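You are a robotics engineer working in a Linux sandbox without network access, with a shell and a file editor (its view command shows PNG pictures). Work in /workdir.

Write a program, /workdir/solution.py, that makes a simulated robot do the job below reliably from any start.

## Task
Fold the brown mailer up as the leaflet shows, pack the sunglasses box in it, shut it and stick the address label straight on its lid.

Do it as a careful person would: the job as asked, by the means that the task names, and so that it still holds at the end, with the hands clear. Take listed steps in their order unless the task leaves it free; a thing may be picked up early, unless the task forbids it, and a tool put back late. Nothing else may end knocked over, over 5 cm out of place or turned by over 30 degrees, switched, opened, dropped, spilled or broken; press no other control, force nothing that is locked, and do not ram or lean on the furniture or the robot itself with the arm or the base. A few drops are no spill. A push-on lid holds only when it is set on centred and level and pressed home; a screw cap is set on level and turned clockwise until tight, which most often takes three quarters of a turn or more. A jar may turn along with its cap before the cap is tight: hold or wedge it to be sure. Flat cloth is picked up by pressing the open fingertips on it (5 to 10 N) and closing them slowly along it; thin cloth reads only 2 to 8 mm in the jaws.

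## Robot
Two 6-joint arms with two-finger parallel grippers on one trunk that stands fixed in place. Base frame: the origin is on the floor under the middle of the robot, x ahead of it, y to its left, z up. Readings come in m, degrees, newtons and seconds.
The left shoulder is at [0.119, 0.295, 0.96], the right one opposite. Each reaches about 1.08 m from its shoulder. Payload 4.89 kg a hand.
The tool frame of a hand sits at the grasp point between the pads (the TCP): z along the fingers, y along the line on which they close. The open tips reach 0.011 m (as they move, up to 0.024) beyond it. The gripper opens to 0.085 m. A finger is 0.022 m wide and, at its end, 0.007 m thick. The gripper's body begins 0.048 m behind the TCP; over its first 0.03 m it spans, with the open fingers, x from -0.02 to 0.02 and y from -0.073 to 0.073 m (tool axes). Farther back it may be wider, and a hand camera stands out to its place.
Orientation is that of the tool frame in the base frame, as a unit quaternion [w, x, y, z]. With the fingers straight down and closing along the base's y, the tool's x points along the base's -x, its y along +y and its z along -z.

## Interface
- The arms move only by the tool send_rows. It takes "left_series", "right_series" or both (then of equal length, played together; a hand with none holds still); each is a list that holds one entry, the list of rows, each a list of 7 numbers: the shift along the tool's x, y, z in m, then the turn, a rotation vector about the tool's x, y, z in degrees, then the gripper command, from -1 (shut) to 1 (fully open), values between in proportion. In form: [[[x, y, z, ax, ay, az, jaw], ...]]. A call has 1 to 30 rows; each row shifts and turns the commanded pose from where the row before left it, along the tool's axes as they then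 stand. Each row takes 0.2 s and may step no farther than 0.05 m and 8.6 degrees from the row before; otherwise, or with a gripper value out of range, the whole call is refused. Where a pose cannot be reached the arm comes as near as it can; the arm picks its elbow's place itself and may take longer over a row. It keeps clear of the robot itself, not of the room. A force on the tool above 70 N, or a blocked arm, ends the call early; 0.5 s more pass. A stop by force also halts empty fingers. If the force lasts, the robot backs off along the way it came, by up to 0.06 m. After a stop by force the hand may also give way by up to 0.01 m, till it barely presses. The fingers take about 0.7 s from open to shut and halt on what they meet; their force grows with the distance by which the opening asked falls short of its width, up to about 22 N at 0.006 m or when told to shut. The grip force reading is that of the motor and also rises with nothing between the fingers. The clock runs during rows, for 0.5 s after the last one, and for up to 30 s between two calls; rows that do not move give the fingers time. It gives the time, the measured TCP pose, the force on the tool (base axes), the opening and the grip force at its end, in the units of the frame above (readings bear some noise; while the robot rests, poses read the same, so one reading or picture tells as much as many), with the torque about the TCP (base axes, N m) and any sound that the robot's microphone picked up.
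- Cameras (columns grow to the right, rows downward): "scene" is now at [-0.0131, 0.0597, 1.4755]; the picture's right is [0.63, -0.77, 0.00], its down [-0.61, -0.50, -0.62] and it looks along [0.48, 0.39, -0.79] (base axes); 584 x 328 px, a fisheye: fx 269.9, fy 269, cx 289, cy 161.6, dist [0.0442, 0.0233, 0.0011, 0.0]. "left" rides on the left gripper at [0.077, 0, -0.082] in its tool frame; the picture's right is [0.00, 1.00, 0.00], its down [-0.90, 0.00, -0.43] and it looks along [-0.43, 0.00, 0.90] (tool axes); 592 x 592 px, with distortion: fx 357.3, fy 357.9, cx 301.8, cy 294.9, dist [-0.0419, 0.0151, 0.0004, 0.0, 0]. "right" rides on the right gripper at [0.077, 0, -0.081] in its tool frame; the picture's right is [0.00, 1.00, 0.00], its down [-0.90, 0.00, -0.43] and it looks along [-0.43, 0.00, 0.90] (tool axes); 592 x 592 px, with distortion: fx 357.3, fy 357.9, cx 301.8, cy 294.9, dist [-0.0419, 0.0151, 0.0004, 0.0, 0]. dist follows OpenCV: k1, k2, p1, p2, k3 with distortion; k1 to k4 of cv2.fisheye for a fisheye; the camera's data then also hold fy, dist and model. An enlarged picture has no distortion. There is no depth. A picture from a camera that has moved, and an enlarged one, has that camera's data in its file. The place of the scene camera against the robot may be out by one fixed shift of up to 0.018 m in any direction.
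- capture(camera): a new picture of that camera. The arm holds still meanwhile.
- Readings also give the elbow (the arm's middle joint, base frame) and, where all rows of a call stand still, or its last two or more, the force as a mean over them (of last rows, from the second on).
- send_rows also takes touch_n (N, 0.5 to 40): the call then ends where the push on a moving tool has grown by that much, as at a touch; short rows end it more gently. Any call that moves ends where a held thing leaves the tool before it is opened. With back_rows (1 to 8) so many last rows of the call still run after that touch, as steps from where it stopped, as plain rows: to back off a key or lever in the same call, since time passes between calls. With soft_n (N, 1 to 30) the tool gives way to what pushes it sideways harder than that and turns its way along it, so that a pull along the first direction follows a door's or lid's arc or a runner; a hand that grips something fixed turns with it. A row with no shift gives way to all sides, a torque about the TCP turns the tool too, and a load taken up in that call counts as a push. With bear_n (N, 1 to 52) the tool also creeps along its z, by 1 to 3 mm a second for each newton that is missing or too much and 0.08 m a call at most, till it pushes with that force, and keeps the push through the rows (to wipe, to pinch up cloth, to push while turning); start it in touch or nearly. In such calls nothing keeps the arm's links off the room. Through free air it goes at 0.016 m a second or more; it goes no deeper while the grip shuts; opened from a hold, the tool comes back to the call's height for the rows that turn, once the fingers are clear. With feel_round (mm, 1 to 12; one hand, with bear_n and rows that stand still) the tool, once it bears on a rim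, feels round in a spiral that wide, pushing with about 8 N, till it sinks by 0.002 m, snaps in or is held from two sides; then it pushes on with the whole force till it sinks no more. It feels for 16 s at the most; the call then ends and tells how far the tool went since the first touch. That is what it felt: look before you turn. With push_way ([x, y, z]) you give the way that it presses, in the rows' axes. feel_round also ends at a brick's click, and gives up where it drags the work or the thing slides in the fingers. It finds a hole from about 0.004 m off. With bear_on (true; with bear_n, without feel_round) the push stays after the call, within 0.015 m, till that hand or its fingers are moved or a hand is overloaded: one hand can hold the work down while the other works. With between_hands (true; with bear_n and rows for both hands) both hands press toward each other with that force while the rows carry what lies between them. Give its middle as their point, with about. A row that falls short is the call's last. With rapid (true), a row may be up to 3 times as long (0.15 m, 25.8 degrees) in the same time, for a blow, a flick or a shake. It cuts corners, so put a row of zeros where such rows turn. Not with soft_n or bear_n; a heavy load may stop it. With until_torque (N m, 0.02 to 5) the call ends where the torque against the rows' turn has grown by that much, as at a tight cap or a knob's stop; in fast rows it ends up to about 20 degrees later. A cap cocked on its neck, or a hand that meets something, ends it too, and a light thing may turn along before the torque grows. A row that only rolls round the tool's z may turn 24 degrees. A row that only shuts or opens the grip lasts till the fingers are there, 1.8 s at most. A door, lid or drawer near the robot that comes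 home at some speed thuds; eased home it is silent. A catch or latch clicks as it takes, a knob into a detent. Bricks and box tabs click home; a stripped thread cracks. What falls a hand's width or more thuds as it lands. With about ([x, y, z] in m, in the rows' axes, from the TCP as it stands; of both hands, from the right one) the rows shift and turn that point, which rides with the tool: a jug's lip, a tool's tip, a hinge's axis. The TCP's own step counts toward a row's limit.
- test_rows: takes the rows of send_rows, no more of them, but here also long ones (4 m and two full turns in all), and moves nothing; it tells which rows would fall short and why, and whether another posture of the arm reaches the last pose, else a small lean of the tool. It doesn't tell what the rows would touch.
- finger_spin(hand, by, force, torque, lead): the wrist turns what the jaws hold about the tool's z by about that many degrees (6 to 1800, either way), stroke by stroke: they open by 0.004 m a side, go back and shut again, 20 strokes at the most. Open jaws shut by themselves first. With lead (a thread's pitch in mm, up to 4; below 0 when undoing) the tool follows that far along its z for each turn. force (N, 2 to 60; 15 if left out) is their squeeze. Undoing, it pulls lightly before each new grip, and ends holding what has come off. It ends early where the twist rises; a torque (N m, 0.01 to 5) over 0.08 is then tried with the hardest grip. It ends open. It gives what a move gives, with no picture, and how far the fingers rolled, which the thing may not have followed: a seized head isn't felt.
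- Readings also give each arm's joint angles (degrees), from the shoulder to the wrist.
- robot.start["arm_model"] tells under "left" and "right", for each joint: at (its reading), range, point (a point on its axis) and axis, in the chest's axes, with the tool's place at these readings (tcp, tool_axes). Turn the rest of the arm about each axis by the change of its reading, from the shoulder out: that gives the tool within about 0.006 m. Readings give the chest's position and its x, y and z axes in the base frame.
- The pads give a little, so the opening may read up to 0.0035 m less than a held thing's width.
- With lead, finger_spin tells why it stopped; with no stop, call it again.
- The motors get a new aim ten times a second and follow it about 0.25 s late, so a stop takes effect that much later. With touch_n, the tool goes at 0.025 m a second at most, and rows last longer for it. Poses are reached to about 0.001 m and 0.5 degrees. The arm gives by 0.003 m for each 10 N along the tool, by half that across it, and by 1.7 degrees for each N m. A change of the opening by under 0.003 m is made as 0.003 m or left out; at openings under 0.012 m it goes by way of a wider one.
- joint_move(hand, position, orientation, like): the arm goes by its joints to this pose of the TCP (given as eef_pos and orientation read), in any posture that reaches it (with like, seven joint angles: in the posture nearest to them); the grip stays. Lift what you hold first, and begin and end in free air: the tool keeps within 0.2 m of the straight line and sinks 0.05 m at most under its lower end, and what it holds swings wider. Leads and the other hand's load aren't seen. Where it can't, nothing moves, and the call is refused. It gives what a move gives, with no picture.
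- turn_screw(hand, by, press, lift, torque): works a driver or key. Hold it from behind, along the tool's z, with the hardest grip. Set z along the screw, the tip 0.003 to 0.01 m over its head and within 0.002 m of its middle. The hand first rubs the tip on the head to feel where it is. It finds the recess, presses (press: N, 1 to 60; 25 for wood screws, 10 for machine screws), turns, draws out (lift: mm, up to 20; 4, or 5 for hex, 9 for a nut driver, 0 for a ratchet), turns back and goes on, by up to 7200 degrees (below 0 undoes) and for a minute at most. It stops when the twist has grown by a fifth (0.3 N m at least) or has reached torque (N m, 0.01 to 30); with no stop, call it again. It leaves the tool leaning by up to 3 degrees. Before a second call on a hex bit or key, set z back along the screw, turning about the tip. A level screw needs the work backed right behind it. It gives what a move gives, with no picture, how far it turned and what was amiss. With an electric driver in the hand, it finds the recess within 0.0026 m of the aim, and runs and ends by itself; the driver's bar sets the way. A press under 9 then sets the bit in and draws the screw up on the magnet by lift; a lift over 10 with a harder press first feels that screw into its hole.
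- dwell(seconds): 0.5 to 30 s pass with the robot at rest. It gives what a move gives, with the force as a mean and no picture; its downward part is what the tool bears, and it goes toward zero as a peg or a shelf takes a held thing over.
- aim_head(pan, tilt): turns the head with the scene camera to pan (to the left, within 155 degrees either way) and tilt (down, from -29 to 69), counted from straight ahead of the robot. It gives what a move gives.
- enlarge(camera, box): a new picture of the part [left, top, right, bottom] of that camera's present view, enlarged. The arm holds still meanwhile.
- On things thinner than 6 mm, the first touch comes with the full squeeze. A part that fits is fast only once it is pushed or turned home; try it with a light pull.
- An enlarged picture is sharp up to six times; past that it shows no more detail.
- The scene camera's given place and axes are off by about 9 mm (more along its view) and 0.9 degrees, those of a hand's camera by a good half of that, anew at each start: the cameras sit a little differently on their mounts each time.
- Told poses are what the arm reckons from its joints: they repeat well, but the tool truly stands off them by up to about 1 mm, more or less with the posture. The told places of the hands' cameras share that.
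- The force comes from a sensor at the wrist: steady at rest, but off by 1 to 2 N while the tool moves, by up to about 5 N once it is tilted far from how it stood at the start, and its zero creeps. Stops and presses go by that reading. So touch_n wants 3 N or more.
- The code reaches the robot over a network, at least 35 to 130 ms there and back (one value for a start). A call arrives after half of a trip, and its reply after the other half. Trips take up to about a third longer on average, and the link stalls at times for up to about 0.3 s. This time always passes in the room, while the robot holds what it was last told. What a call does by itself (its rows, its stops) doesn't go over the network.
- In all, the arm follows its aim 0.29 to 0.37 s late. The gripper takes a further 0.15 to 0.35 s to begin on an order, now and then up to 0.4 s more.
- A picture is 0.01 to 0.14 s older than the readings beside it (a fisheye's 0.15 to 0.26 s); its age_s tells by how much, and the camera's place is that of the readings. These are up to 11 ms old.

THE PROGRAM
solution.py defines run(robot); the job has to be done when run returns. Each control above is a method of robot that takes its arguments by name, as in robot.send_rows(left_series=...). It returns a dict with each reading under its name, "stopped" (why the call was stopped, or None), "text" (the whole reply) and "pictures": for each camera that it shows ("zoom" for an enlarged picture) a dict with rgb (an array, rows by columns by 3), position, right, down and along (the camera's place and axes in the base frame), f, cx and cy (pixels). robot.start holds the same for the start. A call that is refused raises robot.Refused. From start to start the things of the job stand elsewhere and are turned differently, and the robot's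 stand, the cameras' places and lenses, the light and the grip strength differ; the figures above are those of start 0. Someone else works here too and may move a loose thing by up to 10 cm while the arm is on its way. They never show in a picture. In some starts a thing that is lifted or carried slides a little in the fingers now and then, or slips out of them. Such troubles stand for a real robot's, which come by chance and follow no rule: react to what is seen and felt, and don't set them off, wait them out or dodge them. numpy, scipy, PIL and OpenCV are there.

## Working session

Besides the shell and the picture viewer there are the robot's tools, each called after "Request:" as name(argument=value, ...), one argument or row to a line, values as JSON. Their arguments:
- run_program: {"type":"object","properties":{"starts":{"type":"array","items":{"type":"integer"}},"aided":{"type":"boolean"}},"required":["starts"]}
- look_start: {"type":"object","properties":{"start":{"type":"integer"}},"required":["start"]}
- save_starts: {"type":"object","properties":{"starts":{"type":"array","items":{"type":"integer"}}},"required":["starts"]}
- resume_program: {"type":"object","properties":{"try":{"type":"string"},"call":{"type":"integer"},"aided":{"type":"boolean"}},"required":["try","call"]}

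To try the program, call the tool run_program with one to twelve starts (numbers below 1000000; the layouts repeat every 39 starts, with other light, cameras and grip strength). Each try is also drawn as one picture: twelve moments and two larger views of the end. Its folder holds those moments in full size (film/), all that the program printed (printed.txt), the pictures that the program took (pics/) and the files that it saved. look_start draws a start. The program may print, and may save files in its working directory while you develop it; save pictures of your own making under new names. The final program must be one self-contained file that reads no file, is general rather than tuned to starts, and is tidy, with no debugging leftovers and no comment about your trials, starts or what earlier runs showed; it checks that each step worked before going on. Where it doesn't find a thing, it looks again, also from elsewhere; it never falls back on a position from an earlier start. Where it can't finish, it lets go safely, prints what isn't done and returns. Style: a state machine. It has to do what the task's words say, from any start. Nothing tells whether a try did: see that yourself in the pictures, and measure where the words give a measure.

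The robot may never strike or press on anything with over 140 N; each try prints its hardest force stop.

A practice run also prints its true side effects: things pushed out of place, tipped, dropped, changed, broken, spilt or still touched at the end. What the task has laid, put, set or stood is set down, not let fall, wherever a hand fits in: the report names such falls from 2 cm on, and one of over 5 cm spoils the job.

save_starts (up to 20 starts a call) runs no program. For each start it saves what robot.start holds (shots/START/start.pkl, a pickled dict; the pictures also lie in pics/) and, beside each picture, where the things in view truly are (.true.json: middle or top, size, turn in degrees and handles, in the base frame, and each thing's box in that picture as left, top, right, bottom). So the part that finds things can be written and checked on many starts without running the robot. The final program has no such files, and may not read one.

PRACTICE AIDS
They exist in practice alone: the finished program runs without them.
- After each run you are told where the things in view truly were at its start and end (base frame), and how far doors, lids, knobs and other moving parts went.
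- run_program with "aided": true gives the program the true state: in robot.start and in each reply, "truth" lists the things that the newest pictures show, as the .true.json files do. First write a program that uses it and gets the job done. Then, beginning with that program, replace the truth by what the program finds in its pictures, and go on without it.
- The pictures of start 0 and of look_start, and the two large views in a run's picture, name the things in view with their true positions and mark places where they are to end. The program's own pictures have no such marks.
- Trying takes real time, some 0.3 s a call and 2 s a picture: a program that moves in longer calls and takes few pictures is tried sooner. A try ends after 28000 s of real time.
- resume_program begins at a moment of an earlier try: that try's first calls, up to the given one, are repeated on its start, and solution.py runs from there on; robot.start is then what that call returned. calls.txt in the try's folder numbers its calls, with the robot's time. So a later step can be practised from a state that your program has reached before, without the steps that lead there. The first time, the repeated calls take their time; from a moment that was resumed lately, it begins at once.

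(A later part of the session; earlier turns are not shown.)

```bash
cd /workdir && sed -n 1,470p src/d_job.py
```

```text
# ---------------------------------------------------------------- paths of the fingers

def pushing(crease, flat, upright, radius, angles, pose):
    """Waypoints that push a flap round its crease; it points along flat at 0 degrees and along upright at 90."""
    waypoints = []
    for angle in angles:
        now = pose(angle) if callable(pose) else pose
        along, face = flat * cosd(angle) + upright * sind(angle), upright * cosd(angle) - flat * sind(angle)
        depth = CARD / 2 + abs(face @ tool_axes(now)[:, :2]) @ (11, 7)
        waypoints.append((crease + along * radius - face * depth, now))
    return waypoints


def raising(crease, flat, size, overlap, angles, pose):
    """Waypoints that carry a flap's free edge on the fingers' side, then push with their tips once it is steeper."""
    waypoints = []
    for angle in angles:
        now = pose(angle) if callable(pose) else pose
        across, closing, forward = tool_axes(now).T
        along, face = flat * cosd(angle) + UP * sind(angle), UP * cosd(angle) - flat * sind(angle)
        if forward @ face < 0:
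            edge = crease + along * size - face * (CARD / 2 + 7 * abs(closing @ face))
            waypoints.append((edge - 11 * np.sign(across @ face) * across + forward * overlap, now))
        else:
            waypoints += pushing(crease, flat, UP, size - overlap, [angle], now)
    return waypoints


def sloping(angle):
    """The way along a sheet that rises toward the front at this angle."""
    return np.array([0, -cosd(angle), sind(angle)])


def label_pose(slope, skew):
    """Jaws that hold such a sheet by its faces, the wrist swung to the left in its plane by skew."""
    forward = sind(skew) * U - cosd(skew) * sloping(slope)
    across = cosd(skew) * U + sind(skew) * sloping(slope)
    return attitude_of(np.c_[across, np.cross(forward, across), forward], 0)


def astride_tuck(lid, tuck, reach):
    """A point on the outside of the lid near its front edge, and one on the outside of the tuck flap."""
    def along(angle):
        return np.array([0, -sind(angle), cosd(angle)])

    corner = np.array([0, 59, 64.2]) + 114.9 * along(lid)
    return (corner - 30 * along(lid) + CARD / 2 * along(lid - 90),
            corner + reach * along(lid + tuck) + CARD / 2 * along(lid + tuck - 90))


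# ---------------------------------------------------------------- the job

# Working places in the bench frame, whose origin is the table's front right corner.
OVERHANG_PLACE = (-464, 35)
SIDE_PLACE = (-485, 101)
PACKING_PLACE = (-444, 165)
PICKING_ZONES = {'left': ((-215, 55), (-160, 95)), 'right': ((-225, 55), (-215, 95))}
BLANK_ROOM = -217

FIRST_STATE = 'survey'
STAGING = {**dict.fromkeys(('lift_back', 'raise_back', 'raise_front'), 'align'),
           **dict.fromkeys(('fold_ears', 'raise_side', 'roll_side', 'crease_tuck', 'fold_wing'), 'present_side'),
           **dict.fromkeys(('fetch_box', 'shut'), 'face_front')}
TASKS = (('folding the mailer', 'fetch_box'), ('packing the sunglasses box', 'shut'), ('shutting the mailer', 'peel_label'),
         ('sticking the label on', 'done'))
VIEWPOINTS = ((-85, 470), (0, 520), (85, 470))
SQUARE_ENOUGH = 3
LONGEST_SLIDE = 130
UPRIGHT = 86
BOX_GRIP = 52
GRIP_DEPTH = 14
LABEL_PLACE = np.array([15.0, 1.5, 65.0])
PINCH_SIDEWAYS = -35.0


class Job:
    """The state machine.  Each state is a method that does one step, checks it and names the next state.

    A state that meets trouble leads to recover, from there to the state that lays the mailer ready, and back.
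    """

    def __init__(self, robot):
        self.rig = Rig(robot)
        self.eyes = Eyes(self.rig)
        self.near = self.far = self.bench = self.free = None
        self.mailer = self.station = self.box = self.feeder = None
        self.folds = dict.fromkeys(CREASES, 0)
        self.step, self.side = FIRST_STATE, 0
        self.pinch = self.load = self.skew = None

    def work(self):
        state, visits = FIRST_STATE, Counter()
        while state != 'done':
            visits[state, self.side] += 1
            if visits[state, self.side] > (8 if state == 'recover' else 5):
                return self.give_up(visits)
            if state != 'recover' and state not in STAGING.values():
                self.step = state
            try:
                state = getattr(self, state)()
            except (Trouble, self.rig.robot.Refused) as trouble:
                print(f'{state}: {trouble}')
                state = 'recover'
        print('The mailer is folded, packed, shut and labelled.')

    def staged(self, step):
        """Go on to a step by way of the state that lays the mailer ready for it."""
        self.step = step
        return STAGING.get(step, step)

    # -- trouble

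    def free_hands(self):
        """Let go of the mailer and back away from it; the sunglasses box or the label stays in the hand."""
        self.pinch = None
        if self.load == 'box' and self.near.width < BOX_GRIP + 0.7:
            self.load = None
        for hand in (self.far, self.near):
            hand.lead_with()
            hand.resync()
            hand.carrying = False
            if hand.tip[2] < 250:
                if not (self.load and hand is self.near):
                    hand.grip(min(FULL_GAP, hand.gap + 14), wait=0.4)
                hand.withdraw(200)

    def recover(self):
        """Free the hands, find the things again and take the interrupted step up anew."""
        if self.step == 'survey':
            for hand in self.rig.hands:
                hand.resync()
                hand.fly((self.rig.frame.into(hand.shoulder + (340, 0, 80)), attitude(hand.pose[0] - self.rig.frame.yaw)))
            return 'survey'
        self.free_hands()
        self.stand_off()
        if self.load:
            return 'pack' if self.load == 'box' else 'stick_label'
        side = self.side
        doubtful = {'lift_back': ['back'], 'raise_back': ['back'], 'raise_front': ['front'], 'shut': ['lid', 'tuck'],
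                    'fold_ears': [('front ear', side), ('back ear', side)], 'crease_tuck': ['tuck'], 'fold_wing': [('wing', side)],
                    'raise_side': [('outer', side), ('top', side)], 'roll_side': [('outer', side), ('top', side), ('inner', side)]}
        self.seek(self.mailer.centre, lambda: self.measure(*doubtful.get(self.step, ())))
        if self.step in ('make_room', 'fetch_box', 'pick_box', 'pack'):
            if self.step == 'pack' and self.packed():
                return self.staged('shut')
            self.box = self.seek(self.box.centre, lambda: self.eyes.find_box(self.eyes.around(self.bench.out(WORK_AREA)), self.bench))
            return self.staged('make_room' if self.step == 'make_room' else 'fetch_box')
        if self.step in ('peel_label', 'stick_label'):
            self.feeder = self.seek(self.feeder.centre, lambda: self.eyes.feeder(self.feeder))
            return 'peel_label'
        if self.step == 'lift_back' and self.folds['back'] > 20:
            return self.staged('raise_back')
        if self.step == 'roll_side' and self.folds['top', side] < 20:
            return self.staged('raise_side')
        return self.staged(self.step)

    def give_up(self, visits):
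        reached = {state for state, _ in visits}
        print('Not done:', ', '.join(task for task, following in TASKS if following not in reached))
        if self.bench is None:
            return
        try:
            self.free_hands()
            if self.load == 'box':
                hand, self.rig.frame = self.near, self.bench
                place = np.array([*PICKING_ZONES[hand.name][0], 0])
                hand.fly(hand.above(280), (place + UP * 280, attitude(hand.easiest(0, 180))), (place + UP * 60,))
                hand.feel((place + UP * 5,))
                hand.grip(FULL_GAP, wait=0.6)
                hand.withdraw(200)
        except (Trouble, self.rig.robot.Refused) as trouble:
            print(f'The hands could not be cleared: {trouble}')

    # -- looking

    def place_mailer(self, frame):
        self.mailer = self.rig.frame = frame

    def measure(self, *doubtful):
        """Measure the mailer's place and creases afresh; tell how far off it was."""
        names = CAMERAS if self.pinch is None else (self.far.name, 'scene')
        frame, self.folds = self.eyes.mailer(self.mailer, self.folds, doubtful, names)
        distance, turn = self.mailer.offset(frame)
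        self.place_mailer(frame)
        return distance + 3 * turn

    def look(self, *doubtful):
        """Measure in the middle of a step, which cannot go on if the mailer has moved far."""
        if self.measure(*doubtful) > 30:
            raise Trouble('the mailer has moved')

    def displaced(self):
        distance, turn = self.mailer.offset(self.station)
        return distance > 22 or turn > 7

    def hover(self, hand, *waypoints, anywhere=False):
        """Fly to a place over the mailer and look from there, following it if it has been moved."""
        for _ in range(4):
            hand.fly(*waypoints)
            still = self.measure() < 15
            if not anywhere and self.displaced():
                break
            if still:
                return
            waypoints = hand.above(self.height() + 20), (at_height(waypoints[-1][0], self.height() + 20),), waypoints[-1]
        raise Trouble('the mailer has been moved')

    def height(self):
        """A height at which the fingertips pass over all of the mailer and the things beside it."""
        return max(130, mailer_plates(self.folds)[..., 2].max() + 20)

    def hold_down(self, hand, place, pose, force=30):
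        hand.lead_with()
        self.hover(hand, (place + wristward(pose) * 130, pose, 0))
        hand.pin(place, pose, force=force)
        self.look()

    def stand_off(self):
        """Take the far hand out of the way, to where it sees the mailer; only the left one has room to swing out."""
        hand, self.rig.frame, target = self.far, self.mailer, UP * 40
        if self.bench:
            target = self.mailer.into(self.bench.out((*SIDE_PLACE, 40)))
        toward = bearing(self.mailer.into(hand.shoulder) - target) - (24 if hand.side < 0 else 0)
        hand.fly(hand.above(200), hand.sighting(target, 660, attitude(toward, 40, toward)), step=45)

    def sight(self, place, swing, distance):
        """Bring the near hand's camera over a place in the base frame."""
        hand, target = self.near, self.rig.frame.into(place)
        home = bearing(self.rig.frame.into(hand.shoulder) - target)
        hand.fly(hand.above(300), hand.sighting(target, distance, attitude(home + swing, 8, home)), step=45)

    def seek(self, place, find):
        """Look at a place from one side after another, keeping clear of the wall, until a thing is found."""
        x, y, _ = self.bench.into(place)
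        for swing, distance in VIEWPOINTS[1:] + VIEWPOINTS[:1]:
            self.sight(self.bench.out((min(x, -340), max(y, 100), 40)), swing, distance)
            try:
                return find()
            except Lost as lost:
                print(f'{lost}; looking again')
        raise Trouble('looking from other sides did not help')

    def survey(self):
        """Find the blank, calibrate the cameras on it, then find the table's corner and the other things."""
        self.place_mailer(self.eyes.find_blank())
        self.near, self.far = sorted(self.rig.hands, key=lambda hand: length(hand.shoulder - self.mailer.centre))
        self.stand_off()
        blank, views = self.mailer.out(BLANK), []
        for viewpoint in VIEWPOINTS:
            self.sight(self.mailer.out(V * 70), *viewpoint)
            views += self.eyes.around(blank, 300, (self.near.name, 'scene'))
        views += self.eyes.around(blank, 200, [self.far.name])
        self.place_mailer(self.eyes.calibrate(views, self.mailer))
        self.bench = bench = self.eyes.bench(views, self.mailer)

        def find_things():
            fresh = self.eyes.around(bench.out(WORK_AREA), 50)
            views.extend(fresh)
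            return self.eyes.find_box(fresh, bench), self.eyes.find_feeder(fresh, bench)

        self.box, self.feeder = self.seek(bench.centre, find_things)
        known = [*self.mailer.out(BLANK[:, 0]), self.box.out(BOX[0, 0] * 1.15), self.feeder.out(FEEDER_BERTH)]
        self.free = FreeMap(bench, views, known)
        self.stand_off()
        return 'make_room'

    # -- laying the blank ready

    def over_box(self, waypoint):
        """Fly to a waypoint that depends on the box's top and look; tell whether the box is where it was thought."""
        hand, self.rig.frame = self.near, self.bench
        hand.lead_with()
        place, pose, gap = waypoint(self.box_top())
        past_mailer = at_height(0.3 * hand.tip + 0.7 * place, max(place[2], self.height() + 20))
        hand.fly(hand.above(self.height() + 20), (past_mailer, pose, gap), (place,))
        before, self.box = self.box, self.eyes.box(self.box)
        return before.offset(self.box)[0] < 12

    def box_top(self):
        return self.bench.into(self.box.out(UP * BOX_SIZE[2]))

    def shove_box(self, shift):
        """Slide the sunglasses box over the table under a fingertip, unless it is found to have been moved."""
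        hand = self.near
        pose = last_pose = attitude(300, 33, 205) if hand.side > 0 else attitude(240, 20, 225)
        if hand.side < 0 and self.folds['back'] > 15:
            pose, last_pose = attitude(240, 12, 225), attitude(240)
        if self.over_box(lambda top: (top + wristward(pose) * max(200, self.height()), pose, 0)):
            hand.land(self.box_top(), pose, height=30, force=4)
            hand.press(9)
            hand.press(9, (hand.tip + at_height(shift, 0) * 1.1, last_pose), step=8)
            hand.withdraw(235)
            self.box = self.eyes.box(Frame(self.box.centre + self.bench.axes @ at_height(shift, 0), self.box.yaw))

    def make_room(self):
        """Get the sunglasses box out of the blank's way."""
        left, front, _ = self.bench.into(self.box.out(BOX[0, 0])).min(axis=0)
        if left > BLANK_ROOM - 5:
            return self.staged('lift_back')
        self.shove_box((BLANK_ROOM + 12 - left, max(0, 24 - front)))
        return 'make_room'

    def align(self):
        """Turn and slide the blank until its front wall sticks out over the table's edge."""
        self.station = goal = self.bench.moved(*OVERHANG_PLACE)
        self.rig.frame, raised = self.mailer, self.folds['back'] > 15
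        for _ in range(30):
            distance, turn = self.mailer.offset(goal)
            if distance < 6 and turn < SQUARE_ENOUGH:
                return self.step
            if raised:
                turn, place = wrap(goal.yaw - self.mailer.yaw) * (distance < 20 and turn >= SQUARE_ENOUGH), goal.centre
            else:
                turn, place = next_move(self.mailer, goal, self.free, self.box, self.feeder, self.near.shoulder)
            if turn:
                self.turn_blank(turn, raised)
            else:
                self.slide_blank(place, raised)
            self.measure()
        raise Trouble('the blank does not come to lie at the table\'s edge')

    def over_blank(self, spot, pose):
        """Bring the near hand over a spot; tell whether the blank is still where it was."""
        hand, before = self.near, self.mailer
        hand.lead_with()
        over = spot + wristward(pose) * self.height()
        self.hover(hand, hand.above(self.height()), (over, pose, 0), anywhere=True)
        return before.offset(self.mailer)[0] < 15

    def slide_blank(self, place, raised):
        """Drag the blank under a fingertip, which slips on it by about a sixth of the way."""
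        hand, spot = self.near, np.array([0, 20 if raised else 35, CARD])
        pose = attitude(270, 23, 270 + 38 * hand.side) if raised else attitude(hand.pose[0] - self.mailer.yaw)
        if self.over_blank(spot, pose):
            way = at_height(self.mailer.into(place), 0)
            way /= np.ceil(length(way) / LONGEST_SLIDE)
            hand.land(spot, pose, height=65 if raised else 25)
            hand.press(15)
            hand.press(15, (hand.tip + way * (1.2 + 4 / length(way)),), step=8)
            hand.withdraw()
            self.place_mailer(self.mailer.moved(*way[:2]))

    def turn_blank(self, turn, raised):
        """Push the tuck flap sideways or, once that is off the table, the right side flap."""
        hand, way = self.near, np.sign(turn)
        if raised:
            spot, aside, pivot = np.array([215, -way * 65, 0.5]), -way * 15 * V, np.array([-45, 20, 0])
            camera, lean = 0, 0
        else:
            spot, aside, pivot = np.array([way * 94, 256, 2.0]), way * 15 * U, BLANK_PIVOT
            camera, lean = hand.easiest(turn / 2, turn / 2 + 180) - turn / 2, 15
        if self.over_blank(spot + aside, attitude(camera, lean, 270)):
            hand.fly((spot + aside + UP * 12,))
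            swing = [(pivot + turned(UP * angle) @ (spot - pivot), attitude(camera + angle, lean, 270 + angle))
                     for angle in arc(0, turn, step=3)]
            hand.move((spot + aside,), *swing, step=8)
            clear = swing[-1][0] + turned(UP * turn) @ aside / 2
            hand.fly((clear,), (clear + UP * 150,))
            self.place_mailer(self.mailer.swung(pivot, turn))

    # -- front and back walls

    def lift_back(self):
        """Tip the blank over the table's edge, get a finger under the tuck flap and break the back crease."""
        hand, helper, side = self.near, self.far, self.near.side
        outward = 90 - 55 * side
        pose, way = attitude(outward + 180, 42, outward), heading(outward)
        helper_pose, seesaw = attitude(270, 25, 270 - 45 * side), np.array([-25 * side, -85, CARD])

        def lifting(*angles):
            return raising(np.array([80 * side, 59, CARD / 2]), V, 217, 20, arc(*angles, step=6), pose)

        under = at_height(lifting(9, 9)[0][0] - way * 4, 11)
        hand.lead_with()
        helper.lead_with()
        hand.fly(hand.above(150), (under + way * 30 + UP * 120, pose, 0))
        self.hover(helper, (seesaw + wristward(helper_pose) * 150, helper_pose, 0))
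        hand.fly((under + way * 30 + UP * 120,), (under + way * 40,))
        helper.fly((seesaw + UP * 15,))
        self.look()
        helper.move((seesaw - UP * 13,), step=4, wait=0.4)
        hand.move((under,), step=12)
        helper.fly((seesaw + UP * 30,), step=6)
        helper.pin(np.array([0, 25, CARD]), helper_pose, height=35)
        hand.move(*lifting(9, 68), step=15, wait=0.4)
        hand.fly(*lifting(68, 18), step=25)
        hand.fly((hand.tip + way * 40,))
        helper.withdraw(100)
        self.folds['back'] = 32
        self.look('back')
        if self.folds['back'] < 20:
            raise Trouble('the back wall did not come up')
        return 'raise_back'

    def raise_back(self):
        """Fold the back wall far over, so that it springs back to upright."""
        hand, helper, side = self.near, self.far, self.near.side
        crease = np.array([30 * side, 59, CARD / 2])

        def pose(angle):
            return attitude(270, np.interp(angle, (30, 70), (20, 14)), np.interp(angle, (60, 120), (90, 90 - 50 * side)))

        def by_tuck(*angles):
            return raising(crease, V, 237, 22, arc(*angles, step=6), pose)

        def by_wall(radius, *angles):
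            return pushing(crease, V, UP, radius, arc(*angles), pose)

        self.hold_down(helper, np.array([-185 * side, 0, CARD]), attitude(270, 15, 270 - 45 * side))
        start = min(self.folds['back'] - 12, 70)
        place, first_pose = by_tuck(start, start)[0]
        hand.lead_with()
        if hand.tip[1] < 200:
            hand.fly(hand.above(280), (at_height(place + V * 60, 280), first_pose, 0), (place + V * 60,))
        else:
            hand.fly((hand.tip + V * 30,))
        hand.fly((place + V * 10, first_pose))
        for _ in range(3):
            hand.move(*by_tuck(start, 125), *by_wall(120, 135, 135), *by_wall(48, 135, 135), step=20, wait=0.4)
            for _ in range(2):
                hand.move(*by_wall(48, 135, 166), step=6, wait=8)
                hand.move(*by_wall(48, 166, 125), step=10)
            start = 66
            hand.move(*by_wall(215, 125, 125), *by_tuck(125, start), step=25, wait=0.6)
            self.folds.update({'back': 92, ('back ear', -1): -40, ('back ear', 1): -40})
            self.look('back')
            if self.folds['back'] >= UPRIGHT:
                break
        hand.fly((hand.tip + (0, 15, 70),), ((side * 60, 100, 310),), ((side * 60, 0, 320),))
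        helper.withdraw()
        if self.folds['back'] < UPRIGHT - 6:
            raise Trouble('the back wall does not stay up')
        return 'raise_front'

    def raise_front(self):
        hand, helper, side = self.far, self.near, self.near.side
        outward = 270 - 16 * side

        def pose(angle):
            return attitude(outward + 180, np.interp(angle, (20, 80), (32, 40)), outward)

        def folding(*angles):
            return raising(np.array([-45 * side, -59, CARD / 2]), -V, 63, 16, arc(*angles, step=10), pose)

        start = np.clip(self.folds['front'] - 10, 0, 66)
        under = folding(start, start)[0][0] - UP * 8
        hand.lead_with()
        hand.fly((under + (-60 * side, -40, 170), pose(start), 0))
        self.hold_down(helper, np.array([65 * side, 33, CARD]), attitude(270, 23, 270 + 38 * side), force=38)
        hand.fly((under + (0, -25, 60),), (under - V * 25,), (under,))
        for _ in range(3):
            hand.move(*folding(start, 154), step=10, wait=8)
            hand.move(*folding(154, 110, 154), step=10, wait=8)
            start = 62
            hand.move(*folding(154, start), step=12, wait=0.6)
            self.folds.update({'front': 86, ('front ear', -1): -15, ('front ear', 1): -15})
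            self.look('front')
            if self.folds['front'] >= UPRIGHT - 4:
                break
        hand.fly((hand.tip + (0, -40, 100),))
        self.stand_off()
        helper.withdraw()
        if self.folds['front'] < UPRIGHT - 10:
            raise Trouble('the front wall does not stay up')
        self.side = -side
        return self.staged('fold_ears')

    # -- holding and turning the mailer
```

```bash
cd /workdir && sed -n 470,960p src/d_job.py
```

```text
    def take_hold(self):
        """Pinch the front wall with the near hand, away from the side that is to be worked on."""
        hand = self.near
        spot, pose = np.array([-self.side * 48, -59, 29.0]), sided(self.side, 0, 14, 0)
        beside, free = spot + self.side * 8 * U, max(self.folds['inner', side] for side in SIDES) < 80
        hand.lead_with()
        self.hover(hand, hand.above(150), (beside + (0, -45, 110), pose, 44 if free else 32), anywhere=True)
        hand.fly((beside + (0, -6, 52),))
        self.look()
        astride = beside - V * (2 + 50 * cosd(self.folds['front']) * free)
        if hand.feel((astride + UP * 42,), (astride,), force=8):
            raise Trouble('the fingers met the front wall from above')
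        hand.move((beside, pose, 14), (spot,), grip=6, wait=0.4)
        hand.grip(0)
        if not 1.2 < hand.width < 6:
            raise Trouble('the front wall is not between the fingers')
        self.pinch, self.folds['front'] = pose, 90
        if self.mailer.offset(self.station)[0] > 22:
            self.carry(Frame(self.station.centre, self.mailer.yaw))

    def let_go(self):
        hand, spot = self.near, self.near.tip
        hand.move((spot + UP,))
        hand.grip(14, wait=0.4)
        self.pinch = None
        hand.fly((spot + (self.side * 8, 0, 1),), (spot + (self.side * 8, -2, 1), None, 28), (spot + (self.side * 8, -4, 52),),
                 (spot + (self.side * 8, -45, 110),), grip=7)

    def carry(self, goal, way=0, detour=0):
        """Slide the held mailer to a new frame, turning it the given way round."""
        hand, start = self.near, self.mailer
        spot, pose, camera = hand.tip, self.pinch, hand.pose[0]
        turn = wrap(goal.yaw - start.yaw)
        turn += 360 * way if turn * way < -30 else 0
        waypoints = []
        for part in np.linspace(0, 1, 25)[1:]:
            swing = turned(UP * turn * part)
            aside = self.bench.axes @ U * detour * np.sin(np.pi * part ** 2) * (abs(turn) > 90)
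            centre = start.into(start.centre + (goal.centre - start.centre) * part ** 2 + aside)
            waypoints.append((centre + swing @ spot, np.r_[pose[0] + turn * part, swing[:2, :2] @ pose[1:]]))
        hand.carrying = True
        try:
            hand.move(*waypoints, step=20, turn=6)
        finally:
            hand.carrying, turn = False, hand.pose[0] - camera
            self.place_mailer(start.moved(*(hand.tip - turned(UP * turn) @ spot)[:2], turn))
            self.station = self.mailer

    def present_side(self):
        """Turn the mailer so that one side faces the far arm, and hold it down."""
        side, place = self.side, self.bench.out((*SIDE_PLACE, 0))
        second = side == self.near.side
        yaw = bearing(self.far.shoulder - place) - (90 - 90 * side) - 3 + (14 if second and side < 0 else 0)
        self.take_hold()
        self.carry(Frame(place, yaw), way=side * second, detour=30 * side * second)
        self.near.press(15, bear_on=True)
        self.look()
        return self.step

    # -- one side

    def fold_ears(self):
        side, hand = self.side, self.far

        def back_pose(angle):
            return sided(side, *(np.interp(angle, (-55, 10, 50, 130), values) for values in
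                                 ((250, 260, 270, 255), (44, 46, 44, 30), (160, 176, 195, 258))))

        hand.lead_with()
        if side != self.near.side and self.folds['back'] > 88:
            self.ease_lid_back()
        for name, end, pose in (('back ear', 1, back_pose), ('front ear', -1, sided(side, 265, 26, 195))):
            def folding(*angles):
                return pushing(np.array([side * 95, end * 59, 33]), side * U, -end * V, 42, arc(*angles, step=14), pose)

            place, first_pose = folding(-68, -68)[0]
            hand.fly((place + wristward(first_pose) * 130, first_pose, 0))
            self.look()
            hand.fly((place,))
            hand.move(*folding(-68, 160), step=14, wait=3)
            hand.fly(*folding(160, 60), (folding(60, 60)[0][0] + (side * 50, 0, 80),), step=20)
            self.folds[name, side] = 90
        self.look(('front ear', side), ('back ear', side))
        if min(self.folds['front ear', side], self.folds['back ear', side]) < 60:
            raise Trouble('an ear does not stay folded in')
        return 'raise_side'

    def ease_lid_back(self):
        """Push the wing back a little: a crease stays where it is put, within a few degrees."""
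        side, hand = self.side, self.far
        hand.fly(((side * 200, 10, 150), sided(side, 250, 35, 180), 0), ((side * 130, 10, 150),))
        hand.move(((side * 130, 54, 150),), step=12, wait=0.6)
        hand.fly(((side * 130, 10, 150),), ((side * 210, 10, 150),))
        self.folds['back'] = 87

    def raise_side(self):
        """Lift the side flap against the ears and break the crease at the top of the wall."""
        side, hand = self.side, self.far
        pose = sided(side, 180, 35, 192)
        lifting = raising(np.array([side * 98.3, -15, CARD / 2]), side * U, 132, 18, arc(0, 90), pose)
        under = lifting[0][0] - UP * 12
        hand.fly((under + (side * 35, 0, 140), pose, 0))
        self.look()
        hand.fly((under + side * 35 * U,), (under,))
        hand.move(*lifting, step=12, wait=0.4)
        hand.move(*[((side * u, -15, z),) for u, z in ((90, 104), (80, 100), (70, 94), (62, 85), (58, 77))], step=8, wait=1)
        hand.fly(*[((side * u, -15, z),) for u, z in ((70, 100), (100, 115), (200, 115))], step=20)
        self.folds.update({('outer', side): 48, ('top', side): 36})
        self.look(('outer', side))
        if self.folds['outer', side] < 25:
            raise Trouble('the side wall did not come up')
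        return 'roll_side'

    def roll_side(self):
        """Straddle the wall, roll the inner wall down over the ears and press its tabs home."""
        side, hand = self.side, self.far

        def outer_finger(u, z, lean, gap):
            return (side * u, -12, z), sided(side, 270, lean, 180) - (0, 0, 7), gap

        def through(*places):
            return [outer_finger(*place) for place in places]

        self.rig.sounds.clear()
        hand.lead_with(attitude(270), side * U)
        hand.fly(*through((215, 110, 30, 55), (215, 90, 50, 55), (190, 35, 55, 55)))
        hand.move(*through((160, 45, 55, 55), (130, 55, 55, 55), (102, 55, 48, 55), (101, 55, 25, 55), (101, 56, 0, 56),
                           (101, 48, 0, 55)), step=8, turn=5, wait=0.4)
        if hand.force[2] > 15:
            raise Trouble('the inner wall jams on the ears')
        hand.move(*through((101, 35, 0, 47), (101, 26, 0, 38), (101, 22, 0, 30), (101, 22, 0, 24), (101, 23, 0, 18),
                           (101, 24, 0, 12)), step=2.5, grip=2.5, wait=0.6)
        hand.lead_with()
        self.folds.update({(name, side): 90 for name in ('outer', 'top', 'inner', 'front ear', 'back ear')}, front=90, back=90)
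        for force in (18, 24, 30):
            hand.move(outer_finger(95, 24, 0, 2), wait=1)
            hand.grip(28, wait=0.6)
            hand.fly(((side * 95, -12, 85),))
            self.look(('outer', side))
            if self.folds['outer', side] < 70:
                raise Trouble('the side wall springs open')
            hand.fly(((side * 94.5, -5, 76), None, 0))
            hand.feel(((side * 94.5, -5, 55),))
            hand.press(force)
            hand.fly(((side * 95, -12, 80),))
            if 'click' in self.rig.sounds:
                break
            hand.fly((None, None, 36), outer_finger(95, 24, 0, 36), step=12)
        else:
            raise Trouble('the tabs did not click home')
        hand.withdraw()
        return 'crease_tuck' if side == self.near.side else 'fold_wing'

    def crease_tuck(self):
        side, hand = self.side, self.far

        def on_tuck(u, angle, gap):
            return (side * u, 59 - 33 * sind(angle), 179 + 33 * cosd(angle)), sided(side, 180 - angle, 90, 180), gap

        hand.lead_with()
        hand.fly(((side * 220, 20, 230), sided(side, 180, 50, 180), 50))
        self.look('tuck')
        if self.folds['tuck'] > 35:
            return 'fold_wing'
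        start = self.folds['tuck']
        hand.fly(on_tuck(130, start, 50), on_tuck(60, start, 50))
        hand.grip(0)
        if not 1.2 < hand.width < 6:
            raise Trouble('the tuck flap is not between the fingers')
        hand.move(*[on_tuck(60, angle, 0) for angle in arc(start, 98)], turn=6, wait=0.6)
        hand.move(*[on_tuck(60, angle, 0) for angle in arc(98, 60)], turn=6)
        hand.grip(36)
        hand.fly(on_tuck(150, 60, 36), ((side * 220, 20, 220), sided(side, 180, 70, 180)))
        self.folds['tuck'] = 50
        self.look('tuck')
        if self.folds['tuck'] < 30:
            raise Trouble('the tuck flap does not stay bent')
        return 'fold_wing'

    def fold_wing(self):
        """Sweep the wing forward with one finger and squeeze it against the lid, so that it stays square."""
        side, hand = self.side, self.far
        pose = sided(side, 180, 55, 180)

        def folding(*angles):
            waypoints = []
            for angle in arc(*angles):
                radius = np.interp(angle, (90, 130), (46, 42))
                u = 87.3 + np.interp(angle, (0, 60), (0, 6.3)) + radius * cosd(angle) + 1.5 * sind(angle)
                v = 59 - radius * sind(angle) + 1.5 * cosd(angle) + np.interp(angle, (0, 45, 80, 100), (13.5, 7, 7, 0))
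                waypoints.append(((side * u, v, 116), pose, np.interp(angle, (105, 125), (50, 61.5 - v))))
            return waypoints

        hand.lead_with(pose, -V)
        hand.fly(((side * 215, 40, 170), pose, 50), ((side * 200, 90, 150),))
        self.look()
        hand.fly(((side * 133, 90, 116),))
        hand.move(*folding(0, 90, 160), step=8, grip=5, wait=5)
        hand.move(*folding(160, 70), step=8, grip=5, wait=0.6)
        hand.fly(((side * 200, 30, 150),))
        self.folds['wing', side] = 92
        self.look(('wing', side))
        if self.folds['wing', side] < 82:
            print('the wing springs back; folding it again')
            return 'fold_wing'
        self.stand_off()
        if side == self.near.side:
            return self.staged('fetch_box')
        self.let_go()
        self.side = -side
        return self.staged('fold_ears')

    # -- packing and shutting

    def face_front(self):
        """Turn the mailer's front toward the near arm, unless it already stands so."""
        place = self.bench.out((*PACKING_PLACE, 0))
        goal = Frame(place, bearing(self.near.shoulder - place) + 90)
        if self.pinch is None:
            if max(self.mailer.offset(goal)) < 6:
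                return self.step
            self.take_hold()
        self.near.move((self.near.tip + UP / 2,))
        self.carry(goal, way=-self.side)
        self.let_go()
        self.look()
        return self.step

    def way_to_zone(self):
        place = self.box_top()[:2]
        return np.clip(place, *PICKING_ZONES[self.near.name]) - place

    def fetch_box(self):
        """Bring the sunglasses box to where the hand can take it from straight above."""
        if length(self.way_to_zone()) < 20:
            return 'pick_box'
        self.shove_box(self.way_to_zone())
        return 'fetch_box'

    def pick_box(self):
        """Take the sunglasses box by its long sides, gently: a hard grip would crack it."""
        hand = self.near

        def across():
            turn = self.box.yaw - self.bench.yaw
            return attitude(hand.easiest(turn, turn + 180))

        if not self.over_box(lambda top: (top + UP * 160, across(), 80)):
            return 'fetch_box'
        hand.fly((self.box_top() + UP * 45, across()))
        before, self.box = self.box, self.eyes.box(self.box)
        if before.offset(self.box)[0] > 8:
            return 'fetch_box'
        hand.fly((self.box_top() + UP * 15, across()))
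        if hand.feel((self.box_top() - UP * (GRIP_DEPTH + tip_reach(80) - tip_reach(BOX_GRIP)),)):
            raise Trouble('the fingers met the sunglasses box from above')
        for gap in (BOX_GRIP + 6, BOX_GRIP + 3, BOX_GRIP):
            hand.grip(gap, wait=0.6)
        if hand.width < BOX_GRIP + 0.7:
            raise Trouble('the sunglasses box is not between the fingers')
        self.load = 'box'
        return 'pack'

    def packed(self):
        top = self.mailer.out([(u, v, CARD + BOX_SIZE[2]) for u in range(-63, 64, 7) for v in range(-10, 26, 5)])
        return self.eyes.shows('teal', top) > 0.55

    def pack(self):
        """Carry the box round the mailer, see how it sits in the fingers and set it in under the tuck flap."""
        hand, flip = self.near, np.diag([1, -1, -1])
        self.rig.frame = self.mailer
        pose = attitude(hand.easiest(0, 180), 13, 270)
        wanted, slip, offset = tool_axes(pose) @ flip, np.eye(3), UP * (GRIP_DEPTH - BOX_SIZE[2])

        def box_at(v, z):
            """The waypoint that puts the box's middle at v and its lowest edge at z."""
            bottom = np.array([0, v + 18 * sind(13), z + 27 * sind(13)])
            return bottom - wanted @ offset, attitude_of(wanted @ slip.T @ flip, pose[0])

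        hand.carrying = True
        hand.fly(hand.above(105), step=20)
        if hand.tip[0] > 150 and hand.tip[1] > -60:
            hand.fly(((205, 20, 105),), ((165, -70, 110), pose), step=25)
        self.hover(hand, box_at(-95, 85), anywhere=True)
        tip, upright = self.mailer.out(hand.tip), hand.measured()[1] @ flip
        place, axes = self.eyes.posed('sunglasses box', 'teal', BOX, tip + upright @ offset, upright, (12, 1, 6, 1, 8, 1), (0, -25, 25))
        slip, offset = upright.T @ axes, (place - tip) @ axes
        hand.fly(box_at(-60, 80), box_at(-24, 72), step=20)
        hand.feel(box_at(-20, 55), box_at(2, 20), box_at(7, 3.5), force=8)
        if hand.tip[2] > box_at(7, 12)[0][2]:
            raise Trouble('the sunglasses box does not go into the mailer')
        hand.carrying, self.load = False, None
        hand.grip(62, wait=0.4)
        hand.fly(box_at(0, 22), box_at(-18, 42), box_at(-40, 65), box_at(-90, 130), step=15)
        self.measure()
        if not self.packed():
            raise Trouble('the sunglasses box does not lie in the mailer')
        return self.staged('shut')

    def shut(self):
        """Bring the lid down, bend the tuck flap in behind the front wall and press the lid home."""
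        hand, helper, side = self.near, self.far, self.far.side

        def leaning(angle):
            return attitude(90 - 90 * hand.side, angle, 90)

        def on_lid(lid, lean, gap=0):
            face = np.array([0, cosd(lid), sind(lid)])
            into = -hand.finger * tool_axes(leaning(lean))[:, 1] @ face
            return astride_tuck(lid, 0, 0)[0] + face * 7 * max(0, into, -into * (gap < 10)), leaning(lean), gap

        def astride(lid, tuck, reach):
            place, other = astride_tuck(lid, tuck, reach)
            span = other - place
            return place, leaning(np.degrees(np.arctan2(span[2], -span[1]))), length(span)

        self.hold_down(helper, np.array([side * 103, 0, WALL_TOP]), sided(side, 180, 30, 180), force=15)
        hand.lead_with(leaning(0), V)
        hand.fly(((0, -60, 290),), ((0, 95, 270), leaning(14), 0), on_lid(-12, 28))
        hand.move(*[on_lid(lid, np.interp(lid, (0, 48), (30, 45))) for lid in arc(-12, 48, step=5)], step=8, wait=0.4)
        hand.move(on_lid(48, 45, astride(48, 40, 42)[2]), astride(48, 40, 42), grip=15)
        hand.move(*[astride(48, tuck, np.interp(tuck, (70, 100), (42, 32))) for tuck in arc(40, 116, step=6)], grip=4, wait=0.6)
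        hand.move(*[astride(lid, 116, 32) for lid in arc(48, 69, step=3)], wait=0.4)
        hand.move((*astride(69, 116, 32)[:2], 55), on_lid(69, 0, 55), grip=6, turn=6, wait=0.2)
        hand.move(*[on_lid(lid, 0, 55) for lid in arc(69, 89, step=3)], wait=0.4)
        hand.press(12)
        hand.withdraw(200)
        helper.withdraw()
        self.stand_off()
        self.folds.update(lid=91, tuck=89)
        self.measure('lid')
        if self.folds['lid'] < 84:
            raise Trouble('the lid is not shut')
        self.folds['lid'] = 91
        return 'peel_label'

    # -- the label

    def room_for(self, hand, frame, place, pose):
        """The least of the arm's play and its distances from the table and from the wall at the table's right end."""
        axes = frame.axes @ tool_axes(pose)
        rods, play = hand.links(frame.out(place) - axes[:, 2] * tip_reach(0), axes)
        ends = [(self.bench.into(end), radius) for *ends, radius in rods[:-1] for end in ends]
        return min(play, *(min(-end[0] - 15, max(end[2], -end[1])) - radius for end, radius in ends))

    def peel_label(self):
        """Pinch a corner of the label's free strip, turn it upright and draw the label off the feeder."""
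        hand = self.near

        def corner(slope, skew, pull=0):
            place = LABEL_CREASE + U * PINCH_SIDEWAYS + sloping(slope) * (7 + 11 * sind(skew) + pull)
            return place, label_pose(slope, skew)

        def merit(skew):
            room = min(self.room_for(hand, self.feeder, *corner(slope, skew, pull))
                       for slope, pull in ((38, 0), (65, 0), (90, 0), (90, 110)))
            return min(room, 25) - skew / 20

        self.rig.frame, skew = self.feeder, max(range(0, 60, 5), key=merit)
        place, pose = corner(38, skew)
        hand.lead_with()
        hand.fly(hand.above(220), (place + (-40 * sind(skew), -70, 130), pose, 46))
        for waypoint in (place + (-15 * sind(skew), -60, 45), place + (0, -45, 8)):
            hand.fly((waypoint, pose), step=20)
            before, self.feeder = self.feeder, self.eyes.feeder(self.feeder)
            self.rig.frame = self.feeder
            if before.offset(self.feeder)[0] > 12:
                return 'peel_label'
        hand.fly((place + (0, -4, -2), pose), step=20)
        hand.move((place, pose, 0), grip=6, wait=1)
        hand.move(*[corner(slope, skew) for slope in arc(38, 90, step=5)], turn=5, wait=0.6)
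        weight = hand.force[2]
        hand.move(corner(90, skew, 14), step=2, wait=0.4)
        if hand.force[2] < weight - 8:
            hand.move(corner(90, skew), step=2)
            raise Trouble('the label does not come off the feeder')
        place = corner(90, skew, 14)[0]
        hand.fly((place + (0, 20, 50),), (place + (0, 20, 100),), step=8)
        self.load, self.skew = 'label', skew
        return 'stick_label'

    def stick_label(self):
        """Lay the label down from its far edge, then hold it with one finger while the glued one comes off."""
        hand, skew = self.near, self.skew
        self.rig.frame = self.mailer
        self.hover(hand, ((LABEL_PLACE[0] + PINCH_SIDEWAYS, 50, 205), label_pose(90, skew)), anywhere=True)
        tip, hanging = self.mailer.out(hand.tip), self.mailer.axes @ np.c_[U, -UP, V]
        place = tip + hanging @ (-PINCH_SIDEWAYS, 26 + 11 * sind(skew), 0)
        try:
            place, axes = self.eyes.posed('label', 'pale', LABEL, place, hanging, (6, 6, 2, 3, 1, 6), names=(self.far.name, 'scene'))
        except Lost:
            self.load = None
            raise
        (sideways, down, _), slant = (place - tip) @ axes, bearing(axes[:, 0] @ hanging)
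        skew += slant
        far_edge = LABEL_PLACE + (-sideways, LABEL_SIZE / 2, 0)

        def laying(slope, corner_slope, lift=0):
            crease = far_edge + sloping(slope) * LABEL_SIZE * 2 / 3
            return crease + sloping(corner_slope) * (down - LABEL_SIZE / 6) + UP * lift, label_pose(corner_slope, skew)

        hand.fly(laying(65, 65, 40), laying(45, 45, 22), step=20)
        self.look()
        hand.move(laying(45, 45), step=4, wait=0.4)
        hand.move(*[laying(slope, 45) for slope in arc(45, 1, step=4)], wait=0.4)
        hand.move(*[laying(1, slope) for slope in arc(45, 110, step=6)], wait=0.4)
        place, pose = laying(1, 110)
        hand.lead_with(pose, -V)
        hand.move((place, pose, 18), grip=5, wait=0.6)
        hand.press(6)
        hand.lead_with(pose, V)
        hand.move((hand.tip - UP * 1.5, pose, 72), grip=3, wait=0.6)
        hand.withdraw(130)
        self.load = None
        return 'rub_label'

    def rub_label(self):
        """Press the label on all over and check how it lies."""
        hand = self.near
        hand.lead_with()
        self.hover(hand, (LABEL_PLACE + UP * 110, attitude(hand.easiest(90, 270)), 0), anywhere=True)
        for u, v in ((0, 0), (0, 1), (1, 1), (1, 0), (1, -1), (0, -1), (-1, -1), (-1, 0), (-1, 1)):
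            spot = LABEL_PLACE + np.array([u, v, 0]) * LABEL_SIZE / 3
            hand.fly(hand.above(spot[2] + 10), (spot + UP * 10,), (spot + UP * 5,))
            hand.press(10)
        hand.fly(hand.above(100), (LABEL_PLACE + (0, -60, 220), None, FULL_GAP))
        self.look()
        _, axes = self.eyes.posed('label', 'pale', LABEL, self.mailer.out(LABEL_PLACE), self.mailer.axes, (8, 8, 1, 0.5, 0.5, 6))
        print(f'The label lies {abs(bearing(axes[:, 0] @ self.mailer.axes)):.1f} degrees from straight.')
        return 'done'


# ---------------------------------------------------------------- planning the blank's way

def edge_points(polygons):
    return np.unique(np.linspace(polygons, np.roll(polygons, 1, axis=1), 6).reshape(-1, 3), axis=0)


BLANK_PIVOT = -52 * V
WORK_AREA = block((-650, 0, 0), (0, 430, 0))
FEEDER_BERTH = block((-75, -55, 0), (75, 100, 0))[0, 0]
PUSHING_HAND = edge_points(block((90, 236, 0), (124, 276, 0))[0])
BLANK_POINTS = edge_points(BLANK[:, 0])


def next_move(blank, goal, free, box, feeder, shoulder):
    """The first of the fewest turns and slides that lead the blank past the other things: (turn, place to slide to)."""
    error, bench, step = wrap(goal.yaw - blank.yaw), free.bench, 12
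    if abs(error) < SQUARE_ENOUGH:
        return 0, goal.centre
    blank_room, hand_room = (free.room(box.out(BOX[0, 0]), feeder.out(corners)) for corners in (FEEDER[0, 0], FEEDER_BERTH))
    size = np.array([28, 30])
    cells = np.indices(size).reshape(2, -1).T
    here = np.clip((bench.into(blank.out(BLANK_PIVOT))[:2] - (-620, -40)) // step, 0, size - 1).astype(int)
    shifts = (cells - here) * step @ bench.axes.T[:2]
    between = [(cells[:, None] * (4 - part) + cells * part + 2) // 4 @ (size[1], 1) for part in (1, 2, 3, 4)]
    slides = 1 + np.linalg.norm(shifts[:, None] - shifts, axis=-1) / 300

    def crowding(room, points):
        """For each shift, a cost that grows as the shifted points come near something."""
        column, row = np.moveaxis(free.cell_of(points + shifts[:, None]), -1, 0)
        return np.maximum(0, 1 - map_coordinates(room, [row, column], order=1, mode='nearest').min(axis=1) / 10) ** 2

    turns = np.linspace(0, error, int(np.ceil(abs(error) / 5)) + 1)
    frames = [blank.swung(BLANK_PIVOT, turn) for turn in turns]
    tipping = np.array([bench.into(frame.out(V * 55) + shifts)[:, 1] < 70 for frame in frames])
    risks = 99 * tipping + [crowding(blank_room, frame.out(BLANK_POINTS)) * 0.6 for frame in frames]
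    remaining = np.empty_like(risks)
    remaining[-1] = np.linalg.norm(frames[-1].centre + shifts - goal.centre, axis=1) / 300
    for now in range(len(turns) - 2, -1, -1):
        hand = frames[now].out(PUSHING_HAND * (np.sign(error), 1, 1))
        too_far = np.linalg.norm((hand.mean(axis=0) + shifts - shoulder)[:, :2], axis=1) > 890
        by_turn = np.maximum.accumulate(risks[now + 1:now + 8]) + remaining[now + 1:now + 8]
        turning = 1 + 3 * crowding(hand_room, hand) + 99 * too_far + by_turn.min(axis=0)
        sliding = slides + np.max([risks[now][place] for place in between], axis=0) + turning
        remaining[now] = np.minimum(turning, sliding.min(axis=1))
    here = here @ (size[1], 1)
    if turning[here] <= sliding[here].min():
        return turns[1 + by_turn[:, here].argmin()], None
    return 0, blank.centre + shifts[sliding[here].argmin()]


def run(robot):
    Job(robot).work()
```

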